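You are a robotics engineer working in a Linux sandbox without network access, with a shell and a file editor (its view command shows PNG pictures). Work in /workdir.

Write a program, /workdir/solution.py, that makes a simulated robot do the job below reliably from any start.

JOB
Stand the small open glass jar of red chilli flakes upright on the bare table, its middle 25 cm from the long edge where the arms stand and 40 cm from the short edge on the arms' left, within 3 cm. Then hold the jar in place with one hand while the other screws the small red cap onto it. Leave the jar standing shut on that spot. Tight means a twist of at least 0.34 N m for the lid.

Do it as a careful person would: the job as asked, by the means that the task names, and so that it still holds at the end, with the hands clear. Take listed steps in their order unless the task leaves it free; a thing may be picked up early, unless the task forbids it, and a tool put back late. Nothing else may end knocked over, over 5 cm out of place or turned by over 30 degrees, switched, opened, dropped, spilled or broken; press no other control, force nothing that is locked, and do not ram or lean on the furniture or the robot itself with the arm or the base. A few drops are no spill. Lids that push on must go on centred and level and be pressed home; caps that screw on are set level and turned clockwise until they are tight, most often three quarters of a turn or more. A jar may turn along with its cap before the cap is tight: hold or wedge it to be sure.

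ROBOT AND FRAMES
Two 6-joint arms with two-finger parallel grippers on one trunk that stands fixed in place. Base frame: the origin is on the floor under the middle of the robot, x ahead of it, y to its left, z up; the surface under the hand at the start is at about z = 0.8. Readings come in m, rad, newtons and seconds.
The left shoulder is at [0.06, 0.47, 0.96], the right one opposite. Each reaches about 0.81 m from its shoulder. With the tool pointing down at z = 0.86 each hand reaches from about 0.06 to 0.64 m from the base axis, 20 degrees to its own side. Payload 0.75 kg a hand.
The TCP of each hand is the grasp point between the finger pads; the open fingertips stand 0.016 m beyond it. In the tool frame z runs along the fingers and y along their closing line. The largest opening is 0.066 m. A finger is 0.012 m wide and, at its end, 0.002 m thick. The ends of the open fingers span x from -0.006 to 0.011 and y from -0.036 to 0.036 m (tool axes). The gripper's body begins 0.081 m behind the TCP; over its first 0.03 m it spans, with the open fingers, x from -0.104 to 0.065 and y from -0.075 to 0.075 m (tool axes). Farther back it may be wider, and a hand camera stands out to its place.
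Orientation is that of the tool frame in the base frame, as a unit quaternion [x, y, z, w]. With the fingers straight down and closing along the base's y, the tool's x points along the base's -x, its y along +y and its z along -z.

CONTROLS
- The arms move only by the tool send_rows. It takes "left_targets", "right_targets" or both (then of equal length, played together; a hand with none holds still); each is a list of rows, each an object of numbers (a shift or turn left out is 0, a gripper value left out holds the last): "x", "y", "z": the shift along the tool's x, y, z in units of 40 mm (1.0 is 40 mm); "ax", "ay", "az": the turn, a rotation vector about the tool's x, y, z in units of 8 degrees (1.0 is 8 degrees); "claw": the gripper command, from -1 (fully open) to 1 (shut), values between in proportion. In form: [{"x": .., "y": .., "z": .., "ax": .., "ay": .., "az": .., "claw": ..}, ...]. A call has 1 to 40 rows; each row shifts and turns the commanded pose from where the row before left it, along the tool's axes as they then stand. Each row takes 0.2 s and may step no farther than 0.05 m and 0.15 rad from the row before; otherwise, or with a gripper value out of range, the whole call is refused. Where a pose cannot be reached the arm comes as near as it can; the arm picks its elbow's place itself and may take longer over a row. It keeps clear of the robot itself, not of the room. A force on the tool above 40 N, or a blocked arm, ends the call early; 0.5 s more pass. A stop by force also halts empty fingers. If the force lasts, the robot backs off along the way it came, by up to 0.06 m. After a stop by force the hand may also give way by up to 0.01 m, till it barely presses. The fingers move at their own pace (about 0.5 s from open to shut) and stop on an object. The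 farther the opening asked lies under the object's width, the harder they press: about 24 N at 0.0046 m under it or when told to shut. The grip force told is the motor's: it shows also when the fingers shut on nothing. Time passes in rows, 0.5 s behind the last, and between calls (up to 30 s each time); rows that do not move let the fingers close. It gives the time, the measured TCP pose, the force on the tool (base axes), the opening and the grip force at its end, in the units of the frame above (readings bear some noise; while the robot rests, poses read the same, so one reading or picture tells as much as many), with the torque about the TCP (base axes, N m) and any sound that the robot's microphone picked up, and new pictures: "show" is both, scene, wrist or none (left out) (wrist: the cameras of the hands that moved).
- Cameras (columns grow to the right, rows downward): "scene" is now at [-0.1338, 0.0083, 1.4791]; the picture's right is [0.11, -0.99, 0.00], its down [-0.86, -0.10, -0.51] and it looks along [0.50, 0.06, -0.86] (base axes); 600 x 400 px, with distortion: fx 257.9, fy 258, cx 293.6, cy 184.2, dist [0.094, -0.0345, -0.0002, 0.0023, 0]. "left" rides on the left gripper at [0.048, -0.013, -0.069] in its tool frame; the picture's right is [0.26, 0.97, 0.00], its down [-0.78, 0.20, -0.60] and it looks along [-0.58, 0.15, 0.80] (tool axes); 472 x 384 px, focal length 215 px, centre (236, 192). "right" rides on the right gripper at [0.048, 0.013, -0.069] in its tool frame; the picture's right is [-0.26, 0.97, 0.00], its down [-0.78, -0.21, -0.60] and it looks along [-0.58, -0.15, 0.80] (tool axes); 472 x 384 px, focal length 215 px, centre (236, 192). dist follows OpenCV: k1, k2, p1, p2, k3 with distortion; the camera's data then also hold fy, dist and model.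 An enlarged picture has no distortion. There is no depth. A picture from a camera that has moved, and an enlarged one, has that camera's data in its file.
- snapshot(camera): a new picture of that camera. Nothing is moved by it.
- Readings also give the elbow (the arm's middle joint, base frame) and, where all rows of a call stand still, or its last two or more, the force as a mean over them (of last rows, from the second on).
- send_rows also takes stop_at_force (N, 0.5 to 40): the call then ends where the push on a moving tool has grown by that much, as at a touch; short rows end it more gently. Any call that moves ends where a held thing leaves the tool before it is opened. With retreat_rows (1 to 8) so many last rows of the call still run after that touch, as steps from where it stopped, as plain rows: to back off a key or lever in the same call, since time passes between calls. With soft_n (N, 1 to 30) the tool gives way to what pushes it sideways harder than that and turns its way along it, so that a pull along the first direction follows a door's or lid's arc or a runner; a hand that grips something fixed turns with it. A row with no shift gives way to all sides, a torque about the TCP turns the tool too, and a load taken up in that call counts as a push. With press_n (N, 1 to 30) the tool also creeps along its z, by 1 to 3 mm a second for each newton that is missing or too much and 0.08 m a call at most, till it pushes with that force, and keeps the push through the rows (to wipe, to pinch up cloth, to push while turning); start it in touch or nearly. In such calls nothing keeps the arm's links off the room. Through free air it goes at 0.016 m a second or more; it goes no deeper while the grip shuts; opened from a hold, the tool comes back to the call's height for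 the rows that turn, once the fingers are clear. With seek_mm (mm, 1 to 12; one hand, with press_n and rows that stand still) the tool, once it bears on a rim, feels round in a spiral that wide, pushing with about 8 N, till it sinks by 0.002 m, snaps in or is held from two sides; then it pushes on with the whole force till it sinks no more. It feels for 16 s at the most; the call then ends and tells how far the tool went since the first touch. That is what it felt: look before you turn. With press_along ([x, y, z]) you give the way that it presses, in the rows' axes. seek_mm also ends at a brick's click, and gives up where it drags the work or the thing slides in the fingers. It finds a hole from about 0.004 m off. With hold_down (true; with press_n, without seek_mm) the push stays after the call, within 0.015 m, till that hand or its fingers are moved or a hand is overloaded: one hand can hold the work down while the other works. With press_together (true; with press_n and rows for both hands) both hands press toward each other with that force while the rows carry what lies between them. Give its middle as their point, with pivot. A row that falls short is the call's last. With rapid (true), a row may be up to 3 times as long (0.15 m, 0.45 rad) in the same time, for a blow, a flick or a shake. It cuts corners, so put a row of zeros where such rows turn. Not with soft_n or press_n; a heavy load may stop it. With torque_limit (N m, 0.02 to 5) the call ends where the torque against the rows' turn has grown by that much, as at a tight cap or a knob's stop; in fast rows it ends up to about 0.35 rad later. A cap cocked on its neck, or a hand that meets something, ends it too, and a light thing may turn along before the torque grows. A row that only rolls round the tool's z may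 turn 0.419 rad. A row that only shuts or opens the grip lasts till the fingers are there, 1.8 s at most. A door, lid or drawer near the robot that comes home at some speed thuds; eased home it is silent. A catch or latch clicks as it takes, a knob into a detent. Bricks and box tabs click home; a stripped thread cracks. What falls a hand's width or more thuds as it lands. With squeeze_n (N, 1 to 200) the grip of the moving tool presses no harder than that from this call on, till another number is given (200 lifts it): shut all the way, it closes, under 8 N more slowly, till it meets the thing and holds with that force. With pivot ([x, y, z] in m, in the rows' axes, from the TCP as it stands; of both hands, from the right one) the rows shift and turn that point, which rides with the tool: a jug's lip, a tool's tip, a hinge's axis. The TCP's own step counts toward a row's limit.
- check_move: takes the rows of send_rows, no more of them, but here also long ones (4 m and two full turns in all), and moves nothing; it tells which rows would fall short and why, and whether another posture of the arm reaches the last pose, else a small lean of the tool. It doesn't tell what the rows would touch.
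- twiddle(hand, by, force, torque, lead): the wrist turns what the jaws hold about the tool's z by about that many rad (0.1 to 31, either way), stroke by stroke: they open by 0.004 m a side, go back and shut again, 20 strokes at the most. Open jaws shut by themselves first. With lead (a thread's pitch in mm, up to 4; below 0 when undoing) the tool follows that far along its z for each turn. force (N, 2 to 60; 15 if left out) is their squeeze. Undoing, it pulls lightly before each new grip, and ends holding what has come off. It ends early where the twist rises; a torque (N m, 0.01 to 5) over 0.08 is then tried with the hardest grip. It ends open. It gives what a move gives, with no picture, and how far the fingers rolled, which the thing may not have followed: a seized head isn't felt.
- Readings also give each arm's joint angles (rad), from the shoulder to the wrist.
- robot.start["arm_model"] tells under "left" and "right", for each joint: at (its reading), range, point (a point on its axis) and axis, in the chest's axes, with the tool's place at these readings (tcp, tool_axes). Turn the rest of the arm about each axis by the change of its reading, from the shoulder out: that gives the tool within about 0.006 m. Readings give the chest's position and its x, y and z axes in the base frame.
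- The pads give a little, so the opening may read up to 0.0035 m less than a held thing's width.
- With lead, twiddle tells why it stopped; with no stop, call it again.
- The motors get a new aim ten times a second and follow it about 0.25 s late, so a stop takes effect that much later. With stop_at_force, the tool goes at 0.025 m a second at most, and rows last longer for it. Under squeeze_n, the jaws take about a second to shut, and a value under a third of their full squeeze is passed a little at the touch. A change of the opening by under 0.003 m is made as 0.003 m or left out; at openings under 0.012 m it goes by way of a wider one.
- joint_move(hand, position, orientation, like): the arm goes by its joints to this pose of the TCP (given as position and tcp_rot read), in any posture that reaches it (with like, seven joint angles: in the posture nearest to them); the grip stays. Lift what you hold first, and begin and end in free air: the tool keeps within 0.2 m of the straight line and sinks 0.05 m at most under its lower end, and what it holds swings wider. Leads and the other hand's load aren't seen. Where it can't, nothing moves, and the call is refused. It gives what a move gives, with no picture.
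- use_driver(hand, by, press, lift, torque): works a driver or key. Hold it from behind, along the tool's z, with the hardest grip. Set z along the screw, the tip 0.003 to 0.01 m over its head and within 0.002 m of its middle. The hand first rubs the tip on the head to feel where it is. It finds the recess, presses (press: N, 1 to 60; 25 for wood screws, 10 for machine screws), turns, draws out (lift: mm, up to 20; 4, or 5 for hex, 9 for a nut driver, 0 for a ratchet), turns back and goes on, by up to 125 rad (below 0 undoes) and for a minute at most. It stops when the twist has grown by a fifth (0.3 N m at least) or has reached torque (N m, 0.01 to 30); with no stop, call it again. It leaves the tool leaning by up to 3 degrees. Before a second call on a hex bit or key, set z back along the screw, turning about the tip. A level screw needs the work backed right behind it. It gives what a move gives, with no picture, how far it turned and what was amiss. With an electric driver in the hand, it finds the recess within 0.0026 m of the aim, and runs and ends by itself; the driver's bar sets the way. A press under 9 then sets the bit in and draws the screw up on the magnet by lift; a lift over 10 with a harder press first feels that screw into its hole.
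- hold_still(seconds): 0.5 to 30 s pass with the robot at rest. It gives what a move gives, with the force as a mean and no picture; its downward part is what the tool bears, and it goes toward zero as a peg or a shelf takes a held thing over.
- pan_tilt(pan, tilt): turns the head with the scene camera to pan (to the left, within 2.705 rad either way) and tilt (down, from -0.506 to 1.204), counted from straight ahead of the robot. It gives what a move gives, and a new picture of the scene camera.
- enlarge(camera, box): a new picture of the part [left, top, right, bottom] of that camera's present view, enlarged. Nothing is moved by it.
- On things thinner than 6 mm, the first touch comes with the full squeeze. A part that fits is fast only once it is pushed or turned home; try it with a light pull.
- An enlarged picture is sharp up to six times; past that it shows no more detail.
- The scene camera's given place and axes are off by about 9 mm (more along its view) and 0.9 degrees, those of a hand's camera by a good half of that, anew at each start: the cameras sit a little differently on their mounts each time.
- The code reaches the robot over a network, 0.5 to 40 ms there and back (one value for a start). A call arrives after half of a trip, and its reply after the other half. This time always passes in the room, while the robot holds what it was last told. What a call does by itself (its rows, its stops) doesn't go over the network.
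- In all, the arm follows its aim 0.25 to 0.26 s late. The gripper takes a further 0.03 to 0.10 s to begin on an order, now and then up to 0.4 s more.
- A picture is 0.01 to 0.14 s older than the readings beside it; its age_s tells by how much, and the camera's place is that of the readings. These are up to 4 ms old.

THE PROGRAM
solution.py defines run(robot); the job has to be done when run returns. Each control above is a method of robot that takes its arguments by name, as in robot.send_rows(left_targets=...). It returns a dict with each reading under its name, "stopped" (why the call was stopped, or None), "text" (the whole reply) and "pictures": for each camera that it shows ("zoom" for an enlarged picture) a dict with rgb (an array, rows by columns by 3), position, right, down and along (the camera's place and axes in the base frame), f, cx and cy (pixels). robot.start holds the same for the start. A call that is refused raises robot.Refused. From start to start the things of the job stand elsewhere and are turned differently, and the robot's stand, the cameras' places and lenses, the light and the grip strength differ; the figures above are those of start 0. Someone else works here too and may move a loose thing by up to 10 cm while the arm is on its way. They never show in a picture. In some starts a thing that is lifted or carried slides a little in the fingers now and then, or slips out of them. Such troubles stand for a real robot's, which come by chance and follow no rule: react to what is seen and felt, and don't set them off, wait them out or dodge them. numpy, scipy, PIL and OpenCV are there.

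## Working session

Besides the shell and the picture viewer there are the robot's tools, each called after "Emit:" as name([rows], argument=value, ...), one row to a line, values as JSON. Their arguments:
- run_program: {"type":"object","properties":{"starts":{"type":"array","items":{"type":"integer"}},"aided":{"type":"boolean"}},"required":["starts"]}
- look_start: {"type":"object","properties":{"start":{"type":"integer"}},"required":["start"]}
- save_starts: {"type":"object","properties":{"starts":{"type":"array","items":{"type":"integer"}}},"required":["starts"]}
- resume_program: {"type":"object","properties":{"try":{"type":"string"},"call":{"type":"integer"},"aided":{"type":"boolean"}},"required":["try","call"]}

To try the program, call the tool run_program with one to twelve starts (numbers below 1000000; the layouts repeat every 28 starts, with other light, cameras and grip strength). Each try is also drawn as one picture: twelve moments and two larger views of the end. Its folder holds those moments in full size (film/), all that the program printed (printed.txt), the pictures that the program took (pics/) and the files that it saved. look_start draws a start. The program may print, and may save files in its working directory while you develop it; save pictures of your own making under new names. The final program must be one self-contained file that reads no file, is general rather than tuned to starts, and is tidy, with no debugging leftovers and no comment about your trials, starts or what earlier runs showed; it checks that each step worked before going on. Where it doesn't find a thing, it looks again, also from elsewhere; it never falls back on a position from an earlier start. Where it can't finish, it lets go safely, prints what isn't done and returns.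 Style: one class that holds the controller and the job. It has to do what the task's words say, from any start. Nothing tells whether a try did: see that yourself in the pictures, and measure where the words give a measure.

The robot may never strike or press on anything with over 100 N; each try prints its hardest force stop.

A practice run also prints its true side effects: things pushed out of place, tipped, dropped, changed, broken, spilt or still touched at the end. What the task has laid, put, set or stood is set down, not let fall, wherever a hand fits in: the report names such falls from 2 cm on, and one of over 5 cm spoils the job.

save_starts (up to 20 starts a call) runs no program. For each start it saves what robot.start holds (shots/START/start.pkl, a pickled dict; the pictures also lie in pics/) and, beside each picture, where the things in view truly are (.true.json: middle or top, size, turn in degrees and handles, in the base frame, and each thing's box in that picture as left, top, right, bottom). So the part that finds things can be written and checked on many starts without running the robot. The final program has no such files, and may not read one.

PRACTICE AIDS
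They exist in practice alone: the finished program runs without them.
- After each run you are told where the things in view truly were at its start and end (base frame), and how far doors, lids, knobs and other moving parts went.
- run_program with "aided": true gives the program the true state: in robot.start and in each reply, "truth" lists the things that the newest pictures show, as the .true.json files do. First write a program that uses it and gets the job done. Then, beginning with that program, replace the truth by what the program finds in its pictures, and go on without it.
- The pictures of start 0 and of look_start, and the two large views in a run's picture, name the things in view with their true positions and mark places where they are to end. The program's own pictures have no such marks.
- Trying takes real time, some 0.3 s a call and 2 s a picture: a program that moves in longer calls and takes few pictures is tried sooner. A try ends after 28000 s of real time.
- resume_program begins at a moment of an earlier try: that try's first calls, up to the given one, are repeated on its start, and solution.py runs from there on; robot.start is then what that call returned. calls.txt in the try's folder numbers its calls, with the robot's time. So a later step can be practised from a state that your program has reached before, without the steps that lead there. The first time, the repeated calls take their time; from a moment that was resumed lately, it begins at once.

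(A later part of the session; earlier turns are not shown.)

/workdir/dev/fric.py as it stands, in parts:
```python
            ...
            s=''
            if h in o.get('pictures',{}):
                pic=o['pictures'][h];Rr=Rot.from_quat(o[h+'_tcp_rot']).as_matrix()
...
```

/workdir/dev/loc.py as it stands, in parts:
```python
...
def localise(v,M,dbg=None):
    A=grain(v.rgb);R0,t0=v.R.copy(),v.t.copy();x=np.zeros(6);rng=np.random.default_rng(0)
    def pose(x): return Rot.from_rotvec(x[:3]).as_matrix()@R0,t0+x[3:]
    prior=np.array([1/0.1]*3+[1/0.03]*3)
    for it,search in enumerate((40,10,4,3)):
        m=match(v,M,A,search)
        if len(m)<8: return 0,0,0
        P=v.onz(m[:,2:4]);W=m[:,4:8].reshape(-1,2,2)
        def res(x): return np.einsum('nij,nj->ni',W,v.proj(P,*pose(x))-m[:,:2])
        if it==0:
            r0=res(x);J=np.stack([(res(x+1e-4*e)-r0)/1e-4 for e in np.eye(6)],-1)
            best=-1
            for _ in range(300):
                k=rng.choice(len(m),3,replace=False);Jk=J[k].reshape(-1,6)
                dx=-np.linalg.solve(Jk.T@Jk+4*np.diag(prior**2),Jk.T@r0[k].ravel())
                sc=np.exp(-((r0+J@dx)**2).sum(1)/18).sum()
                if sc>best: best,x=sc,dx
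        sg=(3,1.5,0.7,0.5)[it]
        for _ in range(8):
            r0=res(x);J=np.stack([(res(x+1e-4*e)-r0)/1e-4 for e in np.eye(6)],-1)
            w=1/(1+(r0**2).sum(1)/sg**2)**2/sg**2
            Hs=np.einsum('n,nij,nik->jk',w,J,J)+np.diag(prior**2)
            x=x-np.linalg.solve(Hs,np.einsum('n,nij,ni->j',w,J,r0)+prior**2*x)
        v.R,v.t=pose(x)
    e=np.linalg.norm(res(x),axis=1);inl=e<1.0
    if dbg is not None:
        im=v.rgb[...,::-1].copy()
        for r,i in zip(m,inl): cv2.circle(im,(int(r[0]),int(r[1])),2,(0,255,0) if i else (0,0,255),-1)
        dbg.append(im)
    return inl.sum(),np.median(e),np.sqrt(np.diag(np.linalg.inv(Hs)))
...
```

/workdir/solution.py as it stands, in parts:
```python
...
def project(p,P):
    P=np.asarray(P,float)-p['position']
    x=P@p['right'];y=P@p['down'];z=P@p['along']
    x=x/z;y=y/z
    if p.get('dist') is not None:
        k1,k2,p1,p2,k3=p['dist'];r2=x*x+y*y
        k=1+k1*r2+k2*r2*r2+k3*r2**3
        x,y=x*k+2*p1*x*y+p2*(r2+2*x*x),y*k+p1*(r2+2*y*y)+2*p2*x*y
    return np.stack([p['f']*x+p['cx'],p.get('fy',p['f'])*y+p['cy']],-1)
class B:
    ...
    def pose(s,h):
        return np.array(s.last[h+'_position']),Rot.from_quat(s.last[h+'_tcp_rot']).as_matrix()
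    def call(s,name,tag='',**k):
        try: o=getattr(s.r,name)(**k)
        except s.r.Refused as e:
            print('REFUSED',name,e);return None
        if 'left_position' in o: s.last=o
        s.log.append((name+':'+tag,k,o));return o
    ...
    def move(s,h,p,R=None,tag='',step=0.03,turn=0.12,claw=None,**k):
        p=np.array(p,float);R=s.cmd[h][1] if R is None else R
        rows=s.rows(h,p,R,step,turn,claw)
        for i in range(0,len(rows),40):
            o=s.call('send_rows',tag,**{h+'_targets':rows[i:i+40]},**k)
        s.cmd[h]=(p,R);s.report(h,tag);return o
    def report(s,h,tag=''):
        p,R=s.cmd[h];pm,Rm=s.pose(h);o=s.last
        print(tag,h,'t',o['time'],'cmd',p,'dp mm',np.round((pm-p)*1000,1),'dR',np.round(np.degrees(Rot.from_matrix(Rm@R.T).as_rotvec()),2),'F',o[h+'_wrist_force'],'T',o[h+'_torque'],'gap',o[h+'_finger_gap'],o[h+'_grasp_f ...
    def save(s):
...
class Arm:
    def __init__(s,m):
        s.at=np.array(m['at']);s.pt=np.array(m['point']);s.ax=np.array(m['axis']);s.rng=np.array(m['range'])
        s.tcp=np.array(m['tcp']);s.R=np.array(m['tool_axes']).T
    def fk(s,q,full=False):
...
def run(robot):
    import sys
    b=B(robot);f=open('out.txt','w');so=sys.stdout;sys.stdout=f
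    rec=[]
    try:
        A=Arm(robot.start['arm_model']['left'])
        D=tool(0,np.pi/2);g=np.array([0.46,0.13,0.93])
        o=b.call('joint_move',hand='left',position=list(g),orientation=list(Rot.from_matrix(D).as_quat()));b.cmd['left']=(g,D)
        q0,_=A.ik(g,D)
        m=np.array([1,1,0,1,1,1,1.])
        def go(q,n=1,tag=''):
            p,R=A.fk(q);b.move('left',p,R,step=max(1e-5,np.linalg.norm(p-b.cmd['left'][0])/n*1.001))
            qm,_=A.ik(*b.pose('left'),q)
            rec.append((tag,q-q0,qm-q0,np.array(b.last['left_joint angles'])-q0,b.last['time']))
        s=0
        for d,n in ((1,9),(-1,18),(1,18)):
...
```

```bash
cd /workdir && cat > dev/core.py <<'E'
from types import SimpleNamespace

import cv2
import numpy as np
from scipy.spatial.transform import Rotation

HANDS = ("left", "right")
JOINTS = [0, 1, 3, 4, 5, 6]
UP = np.array([0.0, 0.0, 1.0])
TABLE_Z = 0.8


def turn(rotvec):
    return cv2.Rodrigues(np.asarray(rotvec, float))[0]


def rotvec(R):
    return Rotation.from_matrix(R).as_rotvec()


def unit(v):
    return v / np.linalg.norm(v, axis=-1, keepdims=True)


def frame(R, t):
    T = np.eye(4)
    T[:3, :3], T[:3, 3] = R, t
    return T


def nudge(x):
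    return frame(turn(x[:3]), x[3:6])


def hand_pose(position, heading, pitch=np.pi / 2):
    """Tool pose with a level closing line, fingers along heading and pitched down."""
    z = np.array([np.cos(heading) * np.cos(pitch), np.sin(heading) * np.cos(pitch), -np.sin(pitch)])
    y = np.array([-np.sin(heading), np.cos(heading), 0.0])
    return frame(np.stack([np.cross(y, z), y, z], 1), position)


def shifted(T, offset):
    return frame(T[:3, :3], T[:3, 3] + offset)


def pose_gap(goal, T):
    return np.r_[goal[:3, 3] - T[:3, 3], rotvec(goal[:3, :3] @ T[:3, :3].T)]


def jacobian(function, x, step=1e-5):
    y = function(x)
    return y, np.stack([(function(x + step * e) - y) / step for e in np.eye(len(x))], -1)


def as_view(picture, pose=None):
    K = np.array([[picture["f"], 0, picture["cx"] - 0.5],
                  [0, picture.get("fy", picture["f"]), picture["cy"] - 0.5], [0, 0, 1]])
    if pose is None:
        axes = np.stack([picture["right"], picture["down"], picture["along"]], 1)
        pose = frame(Rotation.from_matrix(axes).as_matrix(), picture["position"])
    return SimpleNamespace(rgb=picture["rgb"], K=K, pose=pose)


def project(K, pose, points):
    p = (points - pose[:3, 3]) @ pose[:3, :3] @ K.T
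    return p[..., :2] / np.maximum(p[..., 2:], 1e-3)


def rays(K, pose, pixels):
    pixels = np.asarray(pixels, float)
    return np.concatenate([pixels, np.ones_like(pixels[..., :1])], -1) @ np.linalg.inv(K).T @ pose[:3, :3].T


def on_level(K, pose, pixels, z=TABLE_Z):
    d = rays(K, pose, pixels)
    return pose[:3, 3] + d * (z - pose[2, 3]) / np.minimum(d[..., 2:], -1e-3)


def sample(image, pixels):
    pixels = np.clip(pixels, -1e4, 1e4).astype(np.float32)
    return cv2.remap(image, pixels[..., 0], pixels[..., 1], cv2.INTER_LINEAR)


def grain(rgb):
    """Band-passed brightness and warmth: the wood's pattern without the lighting."""
    g = np.log(rgb.astype(np.float32) + 8)
    g = np.stack([g.mean(-1), g[..., 0] - g[..., 2]], -1)
    return cv2.GaussianBlur(g, (0, 0), 1.2) - cv2.GaussianBlur(g, (0, 0), 7)


def match_grain(seen, view, table, search, half=16, step=16):
    """Pairs patches of a hand picture with the table mosaic: pixels, mosaic pixels, weights."""
    h, w = seen.shape[:2]
    grid = np.stack(np.meshgrid(np.arange(w), np.arange(h)), -1)
    source = project(table.K, table.pose, on_level(view.K, view.pose, grid))
    expected = sample(table.rgb, source)
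    usable = (expected.min(-1) > 0) & (unit(rays(view.K, view.pose, grid))[..., 2] < -0.15)
    usable = cv2.erode(usable.astype(np.uint8), np.ones((2 * half + 5,) * 2, np.uint8))
    expected = cv2.copyMakeBorder(np.clip(grain(expected), -0.15, 0.15), *[search] * 4, cv2.BORDER_CONSTANT)
    found = []
    for y in range(half, h - half, step):
        for x in range(half, w - half, step):
            patch = seen[y - half:y + half + 1, x - half:x + half + 1]
            if not usable[y, x] or not 0.006 < patch[..., 0].std() < 0.09:
                continue
            window = expected[y - half:y + half + 1 + 2 * search, x - half:x + half + 1 + 2 * search]
            score = cv2.matchTemplate(window, np.clip(patch, -0.15, 0.15), cv2.TM_CCOEFF_NORMED)
            _, best, _, (i, j) = cv2.minMaxLoc(score)
            if best < 0.5 or min(i, j) == 0 or max(i, j) == 2 * search:
                continue
            n = score[j - 1:j + 2, i - 1:i + 2]
            slope = np.array([n[1, 2] - n[1, 0], n[2, 1] - n[0, 1]]) / 2
            skew = (n[2, 2] + n[0, 0] - n[0, 2] - n[2, 0]) / 4
            bend = -np.array([[n[1, 2] + n[1, 0] - 2 * best, skew], [skew, n[2, 1] + n[0, 1] - 2 * best]])
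            sharp, axes = np.linalg.eigh(bend)
            if sharp[0] > 1e-4:
                peak = np.array([x + i, y + j]) - search + np.clip(np.linalg.solve(bend, slope), -1, 1)
                found.append([x, y, *peak, *((axes * np.sqrt(sharp / sharp[1])) @ axes.T).ravel()])
    found = np.array(found).reshape(-1, 8)
    source = project(table.K, table.pose, on_level(view.K, view.pose, found[:, 2:4]))
    return found[:, :2], source, found[:, 4:].reshape(-1, 2, 2)


def register(view, table, search):
    """Moves view.pose till the picture lies on the table mosaic; gives the pairs that agree."""
    seen, start, x = grain(view.rgb), view.pose, np.zeros(6)
    prior = np.diag([0.1 ** -2] * 3 + [0.03 ** -2] * 3)
    random = np.random.default_rng(0)
    for reach, spread in ((search, 3.0), (8, 1.2), (3, 0.6)):
        pixels, source, weights = match_grain(seen, view, table, reach)
        if len(pixels) < 12:
            view.pose = start
            return None
        points = on_level(table.K, table.pose, source)

        def miss(x):
            return np.einsum("nij,nj->ni", weights, project(view.K, start @ nudge(x), points) - pixels)

        if reach == search:
            r, J = jacobian(miss, x)
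            guesses = []
            for _ in range(400):
                k = random.choice(len(r), 3, replace=False)
                A = J[k].reshape(-1, 6)
                guesses.append(-np.linalg.solve(A.T @ A + 4 * prior, A.T @ r[k].ravel()))
            x = max(guesses, key=lambda g: np.exp(-((r + J @ g) ** 2).sum(1) / 18).sum())
        for _ in range(6):
            r, J = jacobian(miss, x)
            w = (spread / (spread ** 2 + (r ** 2).sum(1))) ** 2
            x = x - np.linalg.solve(np.einsum("n,nij,nik->jk", w, J, J) + prior,
                                    np.einsum("n,nij,ni->j", w, J, r) + prior @ x)
        view.pose = start @ nudge(x)
    good = np.linalg.norm(miss(x), axis=1) < 0.8
    if good.sum() < 25 or good.mean() < 0.6:
        view.pose = start
        return None
    return pixels[good], source[good], weights[good]


class JarCapper:
    def __init__(self, robot):
        self.robot = robot
        self.state = robot.start
        self.chest = frame(np.array(robot.start["chest axes"]).T, robot.start["chest position"])
        self.model = {h: {k: np.array(v, float) for k, v in robot.start["arm_model"][h].items()} for h in HANDS}
        self.aim = {h: self.joints(h) for h in HANDS}
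        self.lag = {h: np.array([[-3, -30, -15, -3, -6, -7], [3, 2, 8, 3, 6, 7]]) * 1e-3 for h in HANDS}
        self.mount = {h: np.linalg.inv(self.forward(h, self.aim[h])) @ as_view(robot.start["pictures"][h]).pose
                      for h in HANDS}
        self.errors = np.zeros(31)
        self.sightings = []
        self.table = None
        self.head = None

    def call(self, control, **arguments):
        reply = getattr(self.robot, control)(**arguments)
        if "left_position" in reply:
            self.state = reply
        return reply

    # Kinematics

    def forward(self, hand, q, with_jacobian=False):
        """Tool pose as the motors would read it at these joint angles."""
        m, T, lines = self.model[hand], self.chest, []
        for i, angle in zip(JOINTS, q):
            axis, point = unit(m["axis"][i]), m["point"][i]
            lines.append((T[:3, :3] @ axis, T[:3, :3] @ point + T[:3, 3]))
            R = turn(axis * (angle - m["at"][i]))
            T = T @ frame(R, point - R @ point)
        U, _, V = np.linalg.svd(m["tool_axes"].T)
        T = T @ frame(U @ V, m["tcp"])
        if not with_jacobian:
            return T
        axes, points = np.array(lines).transpose(1, 0, 2)
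        return T, np.hstack([np.cross(axes, T[:3, 3] - points), axes]).T

    def joints(self, hand):
        """Joint readings, sharpened by the finer reading of the tool's position."""
        q = np.array(self.state[hand + "_joint angles"])[JOINTS]
        T, J = self.forward(hand, q, True)
        J = J[:3]
        return q + J.T @ np.linalg.solve(J @ J.T + 0.04 * np.eye(3), self.state[hand + "_position"] - T[:3, 3])

    def arm_errors(self, hand, errors=None):
        errors = self.errors if errors is None else errors
        start = 7 + 12 * HANDS.index(hand)
        return errors[start:start + 6], errors[start + 6:start + 12], errors[6]

    def tool(self, hand, q=None, errors=None):
        """True tool pose at these joint readings."""
        offsets, _, height = self.arm_errors(hand, errors)
        return shifted(self.forward(hand, (self.joints(hand) if q is None else q) + offsets), height * UP)

    def camera(self, hand, q=None, errors=None):
        return self.tool(hand, q, errors) @ self.mount[hand] @ nudge(self.arm_errors(hand, errors)[1])

    def scene_camera(self, errors=None):
        return self.head @ nudge((self.errors if errors is None else errors)[:6])

    def solve(self, hand, goal, seed=None, flat=False):
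        """Joint readings that truly put the tool at goal, and the distance that remains."""
        offsets, _, height = self.arm_errors(hand)
        low, high = self.model[hand]["range"][JOINTS].T + [[0.03], [-0.03]]
        low[2] = 0.36
        q = np.clip(self.joints(hand) if seed is None else seed, low, high)
        weight = np.array([1, 1, 1, 0.3, 0.3, 0.3])
        for _ in range(60):
            T, J = self.forward(hand, q + offsets, True)
            gap = pose_gap(shifted(goal, -height * UP), T)
            if flat:
                q[3], J[:, 3], weight[5] = 0, 0, 0
            J, gap = J * weight[:, None], gap * weight
            step = np.linalg.solve(J.T @ J + (1e-6 + 0.1 * gap @ gap) * np.eye(6), J.T @ gap)
            q = np.clip(q + step, low, high)
            if np.abs(step).max() < 1e-5:
                break
        return q, np.linalg.norm(gap)

    # Motion

    def rows(self, hand, path):
        rows, last = [], self.forward(hand, self.aim[hand])
        for q in path:
            T = self.forward(hand, q)
            step = np.linalg.inv(last) @ T
            values = np.r_[step[:3, 3] / 0.04, rotvec(step[:3, :3]) / np.radians(8)]
            rows.append(dict(zip(("x", "y", "z", "ax", "ay", "az"), map(float, values))))
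            last = T
        return rows

    def swing(self, hand, q):
        """Joint move to an absolute aim."""
        T = self.forward(hand, q)
        self.call("joint_move", hand=hand, position=T[:3, 3].tolist(),
                  orientation=Rotation.from_matrix(T[:3, :3]).as_quat().tolist(), like=np.insert(q, 2, 0).tolist())
        self.aim[hand] = q.copy()

    def drive(self, hand, target, pace=0.02, rest=0, **options):
        """Takes the joints to target, aiming past it by what friction and sag will hold back."""
        start, lag = self.joints(hand), self.lag[hand]
        wanted = target - start
        active = np.abs(wanted) > [0.001, 0.003, 0.003, 0.002, 0.002, 0.004]
        side = (wanted > 0).astype(int)
        aim = np.where(active, target + lag[side, range(6)], self.aim[hand])
        gap = pose_gap(self.forward(hand, aim), self.forward(hand, self.aim[hand]))
        count = int(np.ceil(max(np.linalg.norm(gap[:3]) / pace, np.linalg.norm(gap[3:]) / 0.12, 1)))
        path = np.linspace(self.aim[hand], aim, min(count, 36) + 1)
        if np.abs(path[:, 4]).min() < 0.12 or path[0, 4] * path[-1, 4] < 0:
            self.swing(hand, aim)
        else:
            reply = self.call("send_rows", **{hand + "_targets": self.rows(hand, path[1:]) + [{}] * rest}, **options)
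            self.aim[hand] = aim
            if reply["stopped"] or "out of reach" in reply["text"]:
                self.aim[hand] = self.joints(hand)
                return False
        now = self.joints(hand)
        for j in np.flatnonzero(active):
            if (now[j] - start[j]) * np.sign(wanted[j]) > 0.004:
                lag[side[j], j] += 0.7 * (aim[j] - now[j] - lag[side[j], j])
            else:
                lag[side[j], j] += np.clip(target[j] - now[j], -0.006, 0.006)
        return True

    def go(self, hand, goal, pace=0.02, within=None, flat=False, seed=None, tries=6, **options):
        """Moves the true tool to goal; within = (level, height, angle) tolerances to settle to."""
        for attempt in range(tries if within else 1):
            target, _ = self.solve(hand, goal, seed, flat)
            if not self.drive(hand, target, pace, **options):
                return False
            seed = None
            gap = pose_gap(self.tool(hand, target), self.tool(hand))
            miss = np.linalg.norm(gap[:2]), abs(gap[2]), np.linalg.norm(gap[3:])
            self.trace(hand, attempt, gap)
            if within is None or all(m <= w for m, w in zip(miss, within)):
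                break
        return True

    def trace(self, *a):
        pass

    def grip(self, hand, gap, **options):
        claw = float(np.clip(1 - gap / 0.033, -1, 1))
        self.call("send_rows", **{hand + "_targets": [{"claw": claw}]}, **options)
        return self.state[hand + "_finger_gap"]

    # Seeing

    def zoom(self, centre, power):
        """Enlarged scene picture around a point."""
        lens = self.lens
        u, v = cv2.projectPoints(((centre - self.scene_camera()[:3, 3]) @ self.scene_camera()[:3, :3])[None],
                                 np.zeros(3), np.zeros(3), lens.K, lens.dist)[0].ravel()
        h, w = lens.rgb.shape[:2]
        size = np.array([w, h]) / power
        corner = np.clip(np.array([u, v]) - size / 2, 0, [w, h] - size)
        box = [int(c) for c in np.r_[corner, corner + size]]
        return as_view(self.call("enlarge", camera="scene", box=box)["pictures"]["zoom"], self.scene_camera())

    def survey(self):
        """Parks both arms and builds a sharp mosaic of the near part of the table."""
        for hand, y in zip(HANDS, (0.44, -0.44)):
            self.swing(hand, self.solve(hand, hand_pose([0.33, y, 1.14], 0))[0])
        picture = self.call("pan_tilt", pan=0.15, tilt=0.88)["pictures"]["scene"]
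        picture = self.call("snapshot", camera="scene")["pictures"]["scene"]
        self.lens = as_view(picture)
        self.lens.dist = np.array(picture["dist"], float)
        self.head = self.lens.pose
        K = np.array([[1000.0, 0, 900], [0, 1000, 400], [0, 0, 1]])
        total, weight = np.zeros((900, 1800, 3), np.float32), np.zeros((900, 1800), np.float32)
        for x in (0.62, 0.28):
            for y in (0.44, 0.08, -0.28):
                tile = self.zoom(np.array([x, y, TABLE_Z]), 3.6)
                h, w = tile.rgb.shape[:2]
                ramp = np.minimum.outer(*[np.minimum(np.arange(n), np.arange(n)[::-1]).clip(0, 30) for n in (h, w)])
                warp = (K @ np.linalg.inv(tile.K))[:2]
                ramp = cv2.warpAffine(ramp.astype(np.float32), warp, (1800, 900))
                total += cv2.warpAffine(tile.rgb, warp, (1800, 900), flags=cv2.INTER_CUBIC) * ramp[..., None]
                weight += ramp
        rgb = np.where(weight[..., None] > 0, np.maximum(total / np.maximum(weight, 1e-6)[..., None], 1), 0)
        self.table = SimpleNamespace(rgb=rgb.astype(np.float32), K=K, pose=self.head)

    def look(self, hand, refine=True):
        """A picture from the hand at rest, placed by the table's grain where enough of it shows."""
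        self.call("send_rows", **{hand + "_targets": [{}]}, show="wrist")
        q = self.joints(hand)
        view = as_view(self.state["pictures"][hand], self.camera(hand, q))
        known = sum(s.hand == hand for s in self.sightings)
        pairs = register(view, self.table, 60 if known < 2 else 24) if refine else None
        view.placed = pairs is not None
        if view.placed:
            keep = np.linspace(0, len(pairs[0]) - 1, min(80, len(pairs[0]))).astype(int)
            self.sightings.append(SimpleNamespace(hand=hand, q=q, K=view.K, play=np.zeros(6),
                                                  pairs=[p[keep] for p in pairs]))
            self.calibrate()
            view.pose = self.camera(hand, q + self.sightings[-1].play)
        return view

    def calibrate(self):
        """Fits joint offsets, camera mounts and the scene camera's pose to all sightings."""
        arm = [0.06] * 6 + [0.007] * 3 + [0.004] * 3
        prior = np.diag(np.array([0.012] * 3 + [0.008] * 3 + [0.004] + arm * 2) ** -2)
        play = np.diag(np.array([0.002, 0.002, 0.003, 0.004, 0.004, 0.008]) ** -2)
        for _ in range(6):
            A, b, parts = prior.copy(), prior @ self.errors, []
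            for s in self.sightings:
                pixels, source, weights = s.pairs
                used = np.r_[0:7, 7 + 12 * HANDS.index(s.hand) + np.arange(12)]

                def miss(x):
                    errors = self.errors.copy()
                    errors[used] = x
                    points = on_level(self.table.K, self.scene_camera(errors), source)
                    seen = project(s.K, self.camera(s.hand, s.q + s.play, errors), points)
                    return np.einsum("nij,nj->ni", weights, seen - pixels).ravel() / 0.4

                r, J = jacobian(miss, self.errors[used])
                P = J[:, 7:13]
                solved = np.linalg.solve(P.T @ P + play, np.c_[P.T @ J, P.T @ r + play @ s.play])
                A[np.ix_(used, used)] += J.T @ J - J.T @ P @ solved[:, :-1]
                b[used] += J.T @ r - J.T @ P @ solved[:, -1]
                parts.append((s, used, solved))
            step = -np.linalg.solve(A, b)
            self.errors = self.errors + step
            for s, used, solved in parts:
                s.play = s.play - solved[:, -1] - solved[:, :-1] @ step[used]
            if np.abs(step).max() < 5e-4:
                break
        self.table.pose = self.scene_camera()
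E
cat > dev/foot.py <<'E'

import pickle,sys,time,traceback
np.set_printoptions(precision=4,suppress=True,linewidth=200)
class Spy:
    def __init__(s,r): s.r=r;s.start=r.start;s.Refused=r.Refused;s.log=[('start',{},r.start)]
    def __getattr__(s,n):
        def f(**k):
            try: o=getattr(s.r,n)(**k)
            except s.r.Refused as e:
                print('REFUSED',n,e);raise
            s.log.append((n,k,o))
            ex=[x for x in o['text'].split('\n') if not x.startswith(('left_','right_','chest','head','time','left joints','right joints','truth','stops so far'))] if n not in('enlarge','snapshot') else []
            if ex: print('   #%d'%(len(s.log)-1),n,' | '.join(ex)[:600])
            return o
        return f
    def truth(s,name):
        for n,k,o in s.log[::-1]:
            for th in o.get('truth') or []:
                if th['name']==name: return th
def mm(x): return (np.asarray(x)*1000).round(1)
def dg(x): return np.degrees(x).round(2)
class Dev(JarCapper):
    marks=None
    def trace(s,hand,attempt,gap): print('    go',hand,attempt,mm(gap[:3]),dg(gap[3:]),'t',s.state['time'],'F',s.state[hand+'_wrist_force'])
    def look(s,hand,refine=True):
        p0=s.camera(hand);t=time.time();v=super().look(hand,refine)
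        g=pose_gap(v.pose,p0)
        print('  look #%d'%(len(s.robot.log)-1),hand,v.placed,len(s.sightings[-1].pairs[0]) if v.placed else 0,'pred err',mm(g[:3]),dg(g[3:]),'play',dg(s.sightings[-1].play) if v.placed else '', '%.1fs'%(time.time()-t))
        s.mark('look_'+hand,view=v);return v
    def zoom(s,c,p):
        v=super().zoom(c,p)
        if s.table is not None: s.mark('zoom',view=v)
        return v
    def mark(s,tag,**k):
        if s.marks is None: s.marks=[]
        s.marks.append(dict(tag=tag,call=len(s.robot.log)-1,q={h:s.joints(h) for h in HANDS},tool={h:s.tool(h) for h in HANDS},gap={h:s.state[h+'_finger_gap'] for h in HANDS},
            truth={n:s.robot.truth(n) for n in('spice jar','lid','cereal bowl')},errors=s.errors.copy(),**k))
    def tr(s,tag=''):
        o=[]
        for n in('spice jar','lid'):
            t=s.robot.truth(n)
            if t: o.append(f"{n} {t['centre']} yaw {t['yaw']} tilt {t['tilt']}")
        print(tag,' | '.join(o))
def run(robot):
    spy=Spy(robot);f=open('out.txt','w');so=sys.stdout;sys.stdout=f
    j=Dev(spy)
    try: script(j,spy)
    except Exception: traceback.print_exc(file=f);traceback.print_exc(file=so)
    finally:
        sys.stdout=so;f.close()
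        d={k:v for k,v in j.__dict__.items() if k!='robot'}
        if d.get('table') is not None: d['table']=SimpleNamespace(**{**d['table'].__dict__,'rgb':d['table'].rgb.astype(np.float16)})
        pickle.dump(d,open('state.pkl','wb'))
        pickle.dump([(n,k,{a:b for a,b in o.items() if a!='pictures'}) for n,k,o in spy.log],open('log.pkl','wb'))
E
cat > dev/s1.py <<'E'
def script(j,spy):
    jar=np.array(spy.truth('spice jar')['centre']);lid=np.array(spy.truth('lid')['centre']);goal=lid+[0.11,0.06,-0.009]
    j.survey()
    j.zoom(jar,6);j.zoom(lid,6)
    for p,hd in (([0.33,0.30,0.98],0.6),([0.45,0.15,0.95],-1.9),([0.35,0.1,0.95],0.9),(lid+[0,0,0.06],-0.8)):
        j.go('left',hand_pose(p,hd),0.035);j.look('left')
    j.go('left',hand_pose(lid+[0,0,0.04],-0.8),within=(0.001,0.002,0.015));j.look('left')
    j.go('left',hand_pose([0.35,0.25,1.0],-0.4),0.035)
    j.go('left',hand_pose([0.33,0.44,1.1],0),0.035)
    for p,hd,pit in (([0.33,-0.25,1.02],1.9,90),([0.36,-0.05,1.0],0.2,90),([0.45,0.05,1.0],0.9,55)):
        j.go('right',hand_pose(p,hd,np.radians(pit)),0.035);j.look('right')
    # side view of the gripper
    p=np.array([0.36,0.1,1.02]);d=unit(p+[0,-0.1,0]-j.scene_camera()[:3,3]);z=unit(np.array([0.45,0.85,-0.0]));z=unit(z-d*(d@z));y=-d
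    T=frame(np.stack([np.cross(y,z),y,z],1),p)
    q,e=j.solve('right',T);print('side',q,e)
    if e<0.01:
        j.swing('right',q);j.call('hold_still',seconds=1);j.zoom(p-0.12*z,2.5)
    hd=np.arctan2(jar[1]+0.47,jar[0]-0.06)
    T=hand_pose(jar,hd,np.radians(60))
    q,e=j.solve('right',shifted(T,-0.16*T[:3,2]),seed=np.array([hd,0,1.5,0,1,0.]),flat=True);j.swing('right',q);j.look('right')
    j.go('right',shifted(T,-0.08*T[:3,2]),flat=True,within=(0.002,0.003,0.015));j.look('right')
    print('errors',j.errors)
E
cat > dev/mk.sh <<'E'
cat dev/core.py dev/foot.py dev/$1.py > solution.py
E
sh dev/mk.sh s1
```

```text
(no output)
```

Emit:
run_program(starts=[1], aided=true)

```text
start 1: the program ran to its end; ended at 54 s after 36 calls; force stops 0; side effects: none; picture: runs/007_start1/film.png
truly, at the start (base frame, m): spice jar middle [0.39, -0.162, 0.858], turned -90.0 degrees; cereal bowl middle [0.39, -0.162, 0.834], turned -90.0 degrees; lid middle [0.35, 0.07, 0.809], turned -90.0 degrees; onion piece middle [0.64, -0.282, 0.82], turned 49.0 degrees; kitchen scale tare button middle [0.524, 0.34, 0.819], slid to -0.0 (shut 0.0, open 0.002); onion piece middle [0.646, -0.308, 0.822], turned -90.0 degrees; onion piece middle [0.658, -0.259, 0.82], turned 47.0 degrees; onion piece middle [0.659, -0.277, 0.82], turned -90.0 degrees; onion piece middle [0.665, -0.338, 0.83], turned -87.0 degrees; onion piece middle [0.66, -0.342, 0.822], turned -90.0 degrees; onion piece middle [0.681, -0.256, 0.82], turned -149.0 degrees; onion piece middle [0.663, -0.381, 0.822], turned -90.0 degrees; onion piece middle [0.706, -0.249, 0.821], turned -90.0 degrees; onion piece middle [0.69, -0.361, 0.832], turned -91.0 degrees; onion piece middle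 [0.715, -0.267, 0.83], turned -86.0 degrees; onion piece middle [0.709, -0.326, 0.836], turned -92.0 degrees
truly, at the end (base frame, m): spice jar middle [0.39, -0.162, 0.858], turned -90.0 degrees; lid middle [0.35, 0.07, 0.809], turned -90.0 degrees; cereal bowl middle [0.39, -0.162, 0.834], turned -90.0 degrees; kitchen scale tare button middle [0.524, 0.34, 0.819], slid to -0.0 (shut 0.0, open 0.002); kitchen scale middle [0.61, 0.395, 0.809], turned -90.0 degrees
truly, parts that move: kitchen scale tare button slides from 0 (shut) to 2 (open) mm: -0 at the start, -0 to -0 on the way, -0 at the end
Traceback (most recent call last):
  File "solution.py", line 436, in run
    try: script(j,spy)
         ~~~~~~^^^^^^^
  File "solution.py", line 460, in script
    j.swing('right',q);j.call('hold_still',seconds=1);j.zoom(p-0.12*z,2.5)
    ~~~~~~~^^^^^^^^^^^
  File "solution.py", line 255, in swing
    self.call("joint_move", hand=hand, position=T[:3, 3].tolist(),
    ~~~~~~~~~^^^^^^^^^^^^^^^^^^^^^^^^^^^^^^^^^^^^^^^^^^^^^^^^^^^^^
  File "solution.py", line 176, in call
    reply = getattr(self.robot, control)(**arguments)
  File "solution.py", line 397, in f
    try: o=getattr(s.r,n)(**k)
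           ~~~~~~~~~~~~~~^^^^^
Refused: it found no way there; nothing moved
```

```bash
cd /workdir && R=$(ls -d runs/* | tail -1); echo $R; cat $R/out.txt | cut -c1-260
```

```text
runs/007_start1
    go left 0 [ 2.5 -1.7  0.9] [-0.46 -0.46 -0.11] t 6.6 F [1.7, 0.2, 5.6]
  look #14 left True 80 pred err [-4.1 -2.5  6.6] [-1.91  1.7   1.46] play [-0.   -0.   -0.    0.01  0.01  0.  ] 2.4s
    go left 0 [ 1.  -1.9  5.1] [-0.5  -0.51  0.07] t 13.7 F [-14.9, 12.9, -2.7]
  look #16 left True 80 pred err [ 1.  -0.6 -2.1] [-0.27 -0.62 -0.3 ] play [-0.   -0.   -0.   -0.02 -0.04  0.05] 2.7s
    go left 0 [1.1 1.4 6.1] [-0.35 -0.35  0.17] t 21.4 F [13.4, -15.2, 1.1]
  look #18 left True 80 pred err [-4.7 -3.7 -1.3] [ 0.2  -0.19  0.14] play [ 0.02 -0.01 -0.02 -0.11  0.04  0.11] 2.1s
    go left 0 [ 2.3 -1.5  4.8] [-0.56 -0.4  -0.2 ] t 26.7 F [-2.2, 3.5, 3.8]
  look #20 left True 80 pred err [-0.9  1.6  0.5] [ 0.12 -0.12  0.01] play [-0.04 -0.05 -0.03 -0.1   0.03  0.02] 2.4s
    go left 0 [ 1.3 -0.1  1.2] [-0.09 -0.03  0.18] t 29.6 F [1.0, -3.3, 5.4]
    go left 1 [-1.4  0.8 -0.4] [0.15 0.18 0.19] t 30.3 F [-11.0, 13.7, -0.7]
    go left 2 [-0.2 -1.4  1.5] [-0.41 -0.27  0.34] t 31.0 F [-2.6, 3.0, 1.9]
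    go left 3 [-0.3 -0.5  2.8] [-0.13 -0.08 -0.24] t 31.8 F [11.8, -16.4, -3.2]
    go left 4 [ 0.6 -1.   1.8] [-0.27 -0.16 -0.18] t 32.5 F [9.0, -12.3, -5.8]
    go left 5 [ 0.7 -1.   1.5] [-0.25 -0.15 -0.17] t 33.2 F [9.6, -12.4, -5.6]
  look #27 left True 80 pred err [0.4 0.8 1. ] [ 0.12 -0.05  0.06] play [-0.03 -0.04 -0.03 -0.07  0.1   0.03] 2.2s
    go left 0 [-1.6 -0.3 -4.2] [0.3  0.32 0.  ] t 37.1 F [10.5, -9.5, 0.7]
    go left 0 [ 6.3 -0.4 -3.1] [0.15 0.68 0.73] t 39.0 F [10.9, -1.9, 4.9]
    go right 0 [1.7 0.8 3.1] [ 0.56 -0.3  -0.2 ] t 42.8 F [-0.4, -0.5, 5.0]
  look #31 right True 80 pred err [-4.  -4.   3.1] [-3.84 -2.2   7.58] play [ 0.   -0.    0.   -0.02  0.   -0.08] 2.3s
    go right 0 [-0.7  0.4  1.9] [ 0.15 -0.27  0.19] t 48.4 F [-16.6, -20.9, -8.6]
  look #33 right True 80 pred err [ 8.1  5.6 -5.2] [ 0.79 -0.48  0.2 ] play [-0.01  0.02  0.    0.01 -0.09  0.06] 2.3s
    go right 0 [ 0.6 -0.3  2. ] [ 0.06 -0.02  0.01] t 52.4 F [-2.1, -1.1, 3.2]
  look #35 right True 80 pred err [-0.4 -0.8 -1.5] [ 0.27 -0.37  0.15] play [ 0.04 -0.    0.01 -0.   -0.02  0.02] 1.7s
side [ 0.9613  0.6476  1.611  -0.2952 -0.9807  1.1946] 1.5908807529843084e-10
REFUSED joint_move it found no way there; nothing moved
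Traceback (most recent call last):
  File "solution.py", line 436, in run
    try: script(j,spy)
         ~~~~~~^^^^^^^
  File "solution.py", line 460, in script
    j.swing('right',q);j.call('hold_still',seconds=1);j.zoom(p-0.12*z,2.5)
    ~~~~~~~^^^^^^^^^^^
  File "solution.py", line 255, in swing
    self.call("joint_move", hand=hand, position=T[:3, 3].tolist(),
    ~~~~~~~~~^^^^^^^^^^^^^^^^^^^^^^^^^^^^^^^^^^^^^^^^^^^^^^^^^^^^^
  File "solution.py", line 176, in call
    reply = getattr(self.robot, control)(**arguments)
  File "solution.py", line 397, in f
    try: o=getattr(s.r,n)(**k)
           ~~~~~~~~~~~~~~^^^^^
Refused: it found no way there; nothing moved
```

```bash
cd /workdir && python3 - <<'E'
s=open('dev/s1.py').read()
s=s.replace("j.swing('right',q);j.call('hold_still',seconds=1);j.zoom(p-0.12*z,2.5)","""q0=j.aim['right'].copy()
        for f in (0.25,0.5,0.75,1): j.swing('right',q0+f*(q-q0))
        j.call('hold_still',seconds=1);j.zoom(p-0.12*z,2.5)
        for f in (0.75,0.5,0.25,0): j.swing('right',q0+f*(q-q0))""")
s=s.replace("def script(j,spy):","def script(j,spy):\n    sys.tracebacklimit=-2")
s=s.replace("    sys.tracebacklimit=-2\n","")
open('dev/s1.py','w').write(s)
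s=open('dev/foot.py').read()
s=s.replace("traceback.print_exc(file=f);traceback.print_exc(file=so)","traceback.print_exc(file=f);print('EXC',repr(sys.exc_info()[1]),file=so)")
open('dev/foot.py','w').write(s)
E
sh dev/mk.sh s1
```

```text
(no output)
```

Emit:
run_program(starts=[3,11,15,22], aided=true)

```text
start 3: the program ran to its end; ended at 74 s after 50 calls; force stops 0; side effects: none; picture: runs/008_start3/film.png
truly, at the start (base frame, m): spice jar middle [0.388, -0.16, 0.858], turned -90.0 degrees; lid middle [0.4, 0.02, 0.809], turned -90.0 degrees; cereal bowl middle [0.388, -0.16, 0.834], turned -90.0 degrees
truly, at the end (base frame, m): spice jar middle [0.388, -0.16, 0.858], turned -90.0 degrees; cereal bowl middle [0.388, -0.16, 0.834], turned -90.0 degrees; lid middle [0.4, 0.02, 0.809], turned -90.0 degrees; onion piece middle [0.671, -0.314, 0.821], turned -74.0 degrees; onion piece middle [0.675, -0.311, 0.821], turned -74.0 degrees; onion piece middle [0.684, -0.298, 0.82], turned -65.0 degrees; onion piece middle [0.687, -0.305, 0.819], turned -124.0 degrees; onion piece middle [0.682, -0.319, 0.82], turned 155.0 degrees; onion piece middle [0.679, -0.336, 0.82], turned -145.0 degrees; onion piece middle [0.7, -0.293, 0.819], turned -123.0 degrees; onion piece middle [0.696, -0.314, 0.819], turned -131.0 degrees; onion piece middle [0.69, -0.332, 0.82], turned 49.0 degrees; onion piece middle [0.711, -0.283, 0.819], turned 95.0 degrees; onion piece middle [0.708, -0.309, 0.82], turned 47.0 degrees; onion piece middle [0.719, -0.289, 0.82], turned -38.0 degrees; onion piece middle [0.709, -0.327, 0.82], turned -90.0 degrees
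truly, parts that move: kitchen scale tare button slides from 0 (shut) to 2 (open) mm: -0 at the start, -0 to -0 on the way, -0 at the end

start 11: the program ran to its end; ended at 68 s after 44 calls; force stops 0; side effects: none; picture: runs/008_start11/film.png
truly, at the start (base frame, m): spice jar middle [0.264, -0.11, 0.858], turned -90.0 degrees; lid middle [0.35, 0.07, 0.809], turned -90.0 degrees; cereal bowl middle [0.264, -0.11, 0.834], turned -90.0 degrees; onion piece middle [0.63, -0.286, 0.82], turned -145.0 degrees; onion piece middle [0.64, -0.281, 0.82], turned 49.0 degrees; onion piece middle [0.646, -0.308, 0.822], turned -90.0 degrees; onion piece middle [0.648, -0.304, 0.822], turned -90.0 degrees; onion piece middle [0.658, -0.259, 0.82], turned 47.0 degrees; onion piece middle [0.653, -0.3, 0.822], turned -90.0 degrees; onion piece middle [0.66, -0.277, 0.82], turned -90.0 degrees; onion piece middle [0.658, -0.297, 0.822], turned -90.0 degrees; onion piece middle [0.663, -0.294, 0.822], turned -90.0 degrees; onion piece middle [0.671, -0.325, 0.829], turned -89.0 degrees; onion piece middle [0.681, -0.255, 0.82], turned -149.0 degrees; onion piece middle [0.66, -0.342, 0.822], turned -90.0 degrees; onion piece middle [0.681, -0.313, 0.83], turned -89.0 degrees
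truly, at the end (base frame, m): spice jar middle [0.264, -0.11, 0.858], turned -90.0 degrees; cereal bowl middle [0.264, -0.11, 0.834], turned -90.0 degrees; lid middle [0.35, 0.07, 0.809], turned -90.0 degrees; kitchen scale tare button middle [0.524, 0.34, 0.819], slid to -0.0 (shut 0.0, open 0.002); onion piece middle [0.621, -0.264, 0.821], turned -74.0 degrees; kitchen scale middle [0.61, 0.395, 0.809], turned -90.0 degrees; onion piece middle [0.625, -0.26, 0.821], turned -74.0 degrees; onion piece middle [0.634, -0.248, 0.82], turned -65.0 degrees; onion piece middle [0.632, -0.269, 0.82], turned 155.0 degrees; onion piece middle [0.637, -0.255, 0.819], turned -124.0 degrees; onion piece middle [0.63, -0.286, 0.82], turned -145.0 degrees; onion piece middle [0.65, -0.243, 0.819], turned -123.0 degrees; onion piece middle [0.646, -0.263, 0.819], turned -131.0 degrees; onion piece middle [0.64, -0.281, 0.82], turned 49.0 degrees; onion piece middle [0.661, -0.232, 0.819], turned 95.0 degrees; onion piece middle [0.658, -0.259, 0.82], turned 47.0 degrees
truly, parts that move: kitchen scale tare button slides from 0 (shut) to 2 (open) mm: -0 at the start, -0 to -0 on the way, -0 at the end

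start 15: the program ran to its end; ended at 71 s after 45 calls; force stops 0; side effects: none; picture: runs/008_start15/film.png
truly, at the start (base frame, m): spice jar middle [0.39, -0.061, 0.858], turned -90.0 degrees; lid middle [0.35, 0.07, 0.809], turned -90.0 degrees; cereal bowl middle [0.39, -0.061, 0.834], turned -90.0 degrees
truly, at the end (base frame, m): spice jar middle [0.39, -0.061, 0.858], turned -90.0 degrees; cereal bowl middle [0.39, -0.061, 0.834], turned -90.0 degrees; lid middle [0.35, 0.07, 0.809], turned -90.0 degrees; onion piece middle [0.621, -0.264, 0.821], turned -74.0 degrees; onion piece middle [0.625, -0.261, 0.821], turned -74.0 degrees; onion piece middle [0.634, -0.248, 0.82], turned -65.0 degrees; onion piece middle [0.637, -0.255, 0.819], turned -124.0 degrees; onion piece middle [0.632, -0.269, 0.82], turned 155.0 degrees; onion piece middle [0.65, -0.243, 0.819], turned -123.0 degrees; onion piece middle [0.661, -0.232, 0.819], turned 95.0 degrees; onion piece middle [0.629, -0.286, 0.82], turned -145.0 degrees; onion piece middle [0.646, -0.264, 0.819], turned -131.0 degrees; onion piece middle [0.64, -0.282, 0.82], turned 49.0 degrees; onion piece middle [0.658, -0.259, 0.82], turned 47.0 degrees; onion piece middle [0.669, -0.239, 0.82], turned -38.0 degrees; onion piece middle [0.676, -0.228, 0.819], turned 100.0 degrees
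truly, parts that move: kitchen scale tare button slides from 0 (shut) to 2 (open) mm: -0 at the start, -0 to -0 on the way, -0 at the end

start 22: the program ran to its end; ended at 72 s after 47 calls; force stops 0; side effects: none; picture: runs/008_start22/film.png
truly, at the start (base frame, m): spice jar middle [0.39, -0.277, 0.858], turned -90.0 degrees; plank table top [0.77, -0.39, 0.8], turned -90.0 degrees; lid middle [0.35, 0.07, 0.809], turned -90.0 degrees; cereal bowl middle [0.39, -0.277, 0.834], turned -90.0 degrees
truly, at the end (base frame, m): spice jar middle [0.39, -0.277, 0.858], turned -90.0 degrees; cereal bowl middle [0.39, -0.277, 0.834], turned -90.0 degrees; onion piece middle [0.621, -0.264, 0.821], turned -74.0 degrees; onion piece middle [0.625, -0.261, 0.821], turned -74.0 degrees; onion piece middle [0.629, -0.286, 0.82], turned -145.0 degrees; onion piece middle [0.632, -0.269, 0.82], turned 155.0 degrees; onion piece middle [0.634, -0.248, 0.82], turned -65.0 degrees; onion piece middle [0.637, -0.255, 0.819], turned -124.0 degrees; onion piece middle [0.64, -0.282, 0.82], turned 49.0 degrees; onion piece middle [0.646, -0.308, 0.822], turned -90.0 degrees; onion piece middle [0.646, -0.264, 0.819], turned -131.0 degrees; onion piece middle [0.648, -0.304, 0.822], turned -90.0 degrees; onion piece middle [0.653, -0.301, 0.822], turned -90.0 degrees; onion piece middle [0.656, -0.326, 0.831], turned -90.0 degrees; onion piece middle [0.657, -0.323, 0.827], turned -90.0 degrees; onion piece middle [0.656, -0.326, 0.82], turned -90.0 degrees
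truly, parts that move: kitchen scale tare button slides from 0 (shut) to 2 (open) mm: -0 at the start, -0 to -0 on the way, -0 at the end
```

```bash
cd /workdir && for R in runs/008_*; do echo $R; grep -v '    go\|^  File\|^    ' $R/out.txt | sed 's/play.*//' | cut -c1-230; done
```

```text
runs/008_start11
  look #14 left True 80 pred err [-3.8  4.1  2.5] [-0.62  0.51 -1.57] 
  look #16 left True 80 pred err [-1.5 -7.9 -2.5] [ 0.1  -0.43 -0.39] 
  look #18 left True 80 pred err [-0.3 -1.3  2.8] [-0.18 -0.36  0.2 ] 
  look #20 left True 80 pred err [0.8 1.  1.7] [-0.13  0.06 -0.02] 
  look #22 left True 80 pred err [-0.4  0.2  0.9] [-0.19 -0.03 -0.01] 
  look #26 right True 80 pred err [ 1.  -4.7 -0.5] [-2.56  0.65 -2.19] 
  look #28 right True 80 pred err [-6.2  2.   2.7] [ 0.02  0.22 -0.53] 
  look #30 right True 80 pred err [-2.8  0.5 -0.5] [0.23 0.13 0.08] 
side [ 0.9918  0.6456  1.6084 -0.3538 -1.0083  1.0441] 9.496233663923051e-08
  look #42 right True 73 pred err [-0.4 -0.7 -0. ] [ 0.08 -0.04  0.04] 
  look #44 right True 37 pred err [-3.1 -9.6 -7.6] [ 0.15 -0.84  1.04] 
errors [-0.0014  0.0241  0.0002  0.0049  0.0044 -0.0144 -0.0046  0.0226 -0.0013 -0.0304  0.014   0.0267 -0.023   0.0063  0.0014  0.0013  0.0007  0.0015 -0.0018  0.0011 -0.0269  0.0422 -0.0291  0.0216
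  0.0571 -0.002   0.0044  0.0042  0.0004  0.0011 -0.0041]
runs/008_start15
  look #14 left True 80 pred err [ -6.   -3.  -12.4] [ 0.77 -2.84 -5.49] 
  look #16 left True 80 pred err [-0.4 -1.  -0.5] [ 0.25 -0.35 -0.22] 
  look #18 left True 80 pred err [1.9 2.2 0.9] [-0.03  0.03  0.02] 
  look #20 left True 80 pred err [ 4.9  0.8 -0.2] [-0.06  0.03 -0.1 ] 
  look #23 left True 80 pred err [-0.1  0.7 -0.4] [-0.02  0.04  0.02] 
  look #27 right True 80 pred err [-6.   7.8 -0.4] [ 1.03 -1.7  -0.37] 
  look #29 right True 80 pred err [12.3 -1.1 -1.8] [ 0.03 -0.09  0.26] 
  look #31 right True 80 pred err [ 2.5  0.2 -0.7] [-0.01 -0.3   0.13] 
side [ 0.9902  0.6325  1.6365  2.7859  0.9976 -2.0479] 1.1368863114261918e-09
  look #43 right True 80 pred err [ 0.3 -0.4  0.5] [-0.02 -0.17 -0.02] 
  look #45 right True 69 pred err [ 0.5  0.3 -0.1] [ 0.08 -0.01  0.01] 
errors [-0.0067 -0.0058 -0.0043  0.0026 -0.012  -0.0005 -0.0021  0.0151  0.0035  0.0027 -0.0416 -0.0432 -0.058   0.0044 -0.0004  0.0006  0.0007 -0.0017  0.003   0.0055 -0.0003 -0.005  -0.0053 -0.0293
  0.0085 -0.0007 -0.0003 -0.0007  0.003   0.0024  0.0035]
runs/008_start22
  look #14 left True 80 pred err [-1.6 -1.   1.9] [-3.8   3.46  5.47] 
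  look #16 left True 80 pred err [-8.9 -8.4 -0.9] [0.31 0.42 0.01] 
  look #18 left True 80 pred err [-0.1 -1.2  2.6] [-0.08 -0.44  0.32] 
  look #20 left True 80 pred err [2.5 0.9 0.8] [ 0.03  0.06 -0.19] 
  look #23 left True 80 pred err [-0.2  0.7  0.7] [-0.05  0.01 -0.05] 
  look #27 right True 80 pred err [ 3.2 -5.4 -2.9] [ 2.87 -1.16  0.79] 
  look #29 right True 80 pred err [-15.1  -0.5  -3.5] [-0.49  0.36  0.52] 
  look #31 right True 80 pred err [-4.5  0.4 -0.8] [ 0.17  0.32 -0.11] 
side [ 0.9941  0.6515  1.6074 -0.3968 -0.935   1.1297] 6.635940267976852e-10
  look #43 right True 80 pred err [5.6 5.1 3.6] [ 0.12  0.07 -0.21] 
  look #47 right True 77 pred err [-1.6 -0.9  0.4] [-0.03 -0.01  0.34] 
errors [ 0.0153  0.0004 -0.0038  0.0027 -0.0103 -0.0048 -0.0032 -0.0448 -0.0037  0.0211  0.0887 -0.0035  0.0335  0.0031 -0.005  -0.0036 -0.0038  0.008  -0.0066  0.0009 -0.0021 -0.0114  0.0291 -0.0277
 -0.018   0.0008 -0.0038 -0.0017 -0.0074 -0.0048 -0.0031]
runs/008_start3
  look #14 left True 80 pred err [  1.5   6.8 -17.6] [0.99 0.93 0.16] 
  look #16 left True 80 pred err [-15.5 -10.7   3.3] [ 0.94  0.49 -0.07] 
  look #18 left True 80 pred err [4.9 5.5 8. ] [-0.   -0.29  0.52] 
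  look #20 left True 80 pred err [3.4 2.7 2. ] [0.06 0.05 0.  ] 
  look #25 left True 80 pred err [0.5 0.6 0.8] [ 0.   -0.01  0.02] 
  look #29 right True 80 pred err [12.5  7.5  2.7] [-0.49 -2.96  6.87] 
  look #31 right True 80 pred err [-7.2 -3.8  2.7] [-1.07  1.71 -0.28] 
  look #33 right True 80 pred err [ 2.2 -2.6 -1.8] [-0.35 -0.34  0.09] 
side [ 0.9721  0.6289  1.6378  2.7946  1.0004 -1.9402] 1.1664838385001711e-07
  look #45 right True 80 pred err [-0.5 -0.8 -0.2] [-0.1  -0.04 -0.07] 
  look #50 right True 80 pred err [ 0.1 -0.3  0.4] [ 0.04 -0.01 -0.16] 
errors [-0.0051  0.0024 -0.0039  0.0083 -0.006  -0.0345 -0.0015 -0.0056  0.0031  0.0045 -0.0143  0.0198  0.0059  0.0074 -0.0064 -0.0052  0.0016  0.0039  0.0061  0.0194  0.009  -0.0082 -0.0241 -0.0214
 -0.0943  0.005  -0.0136 -0.011  -0.0039 -0.0001 -0.0034]
```

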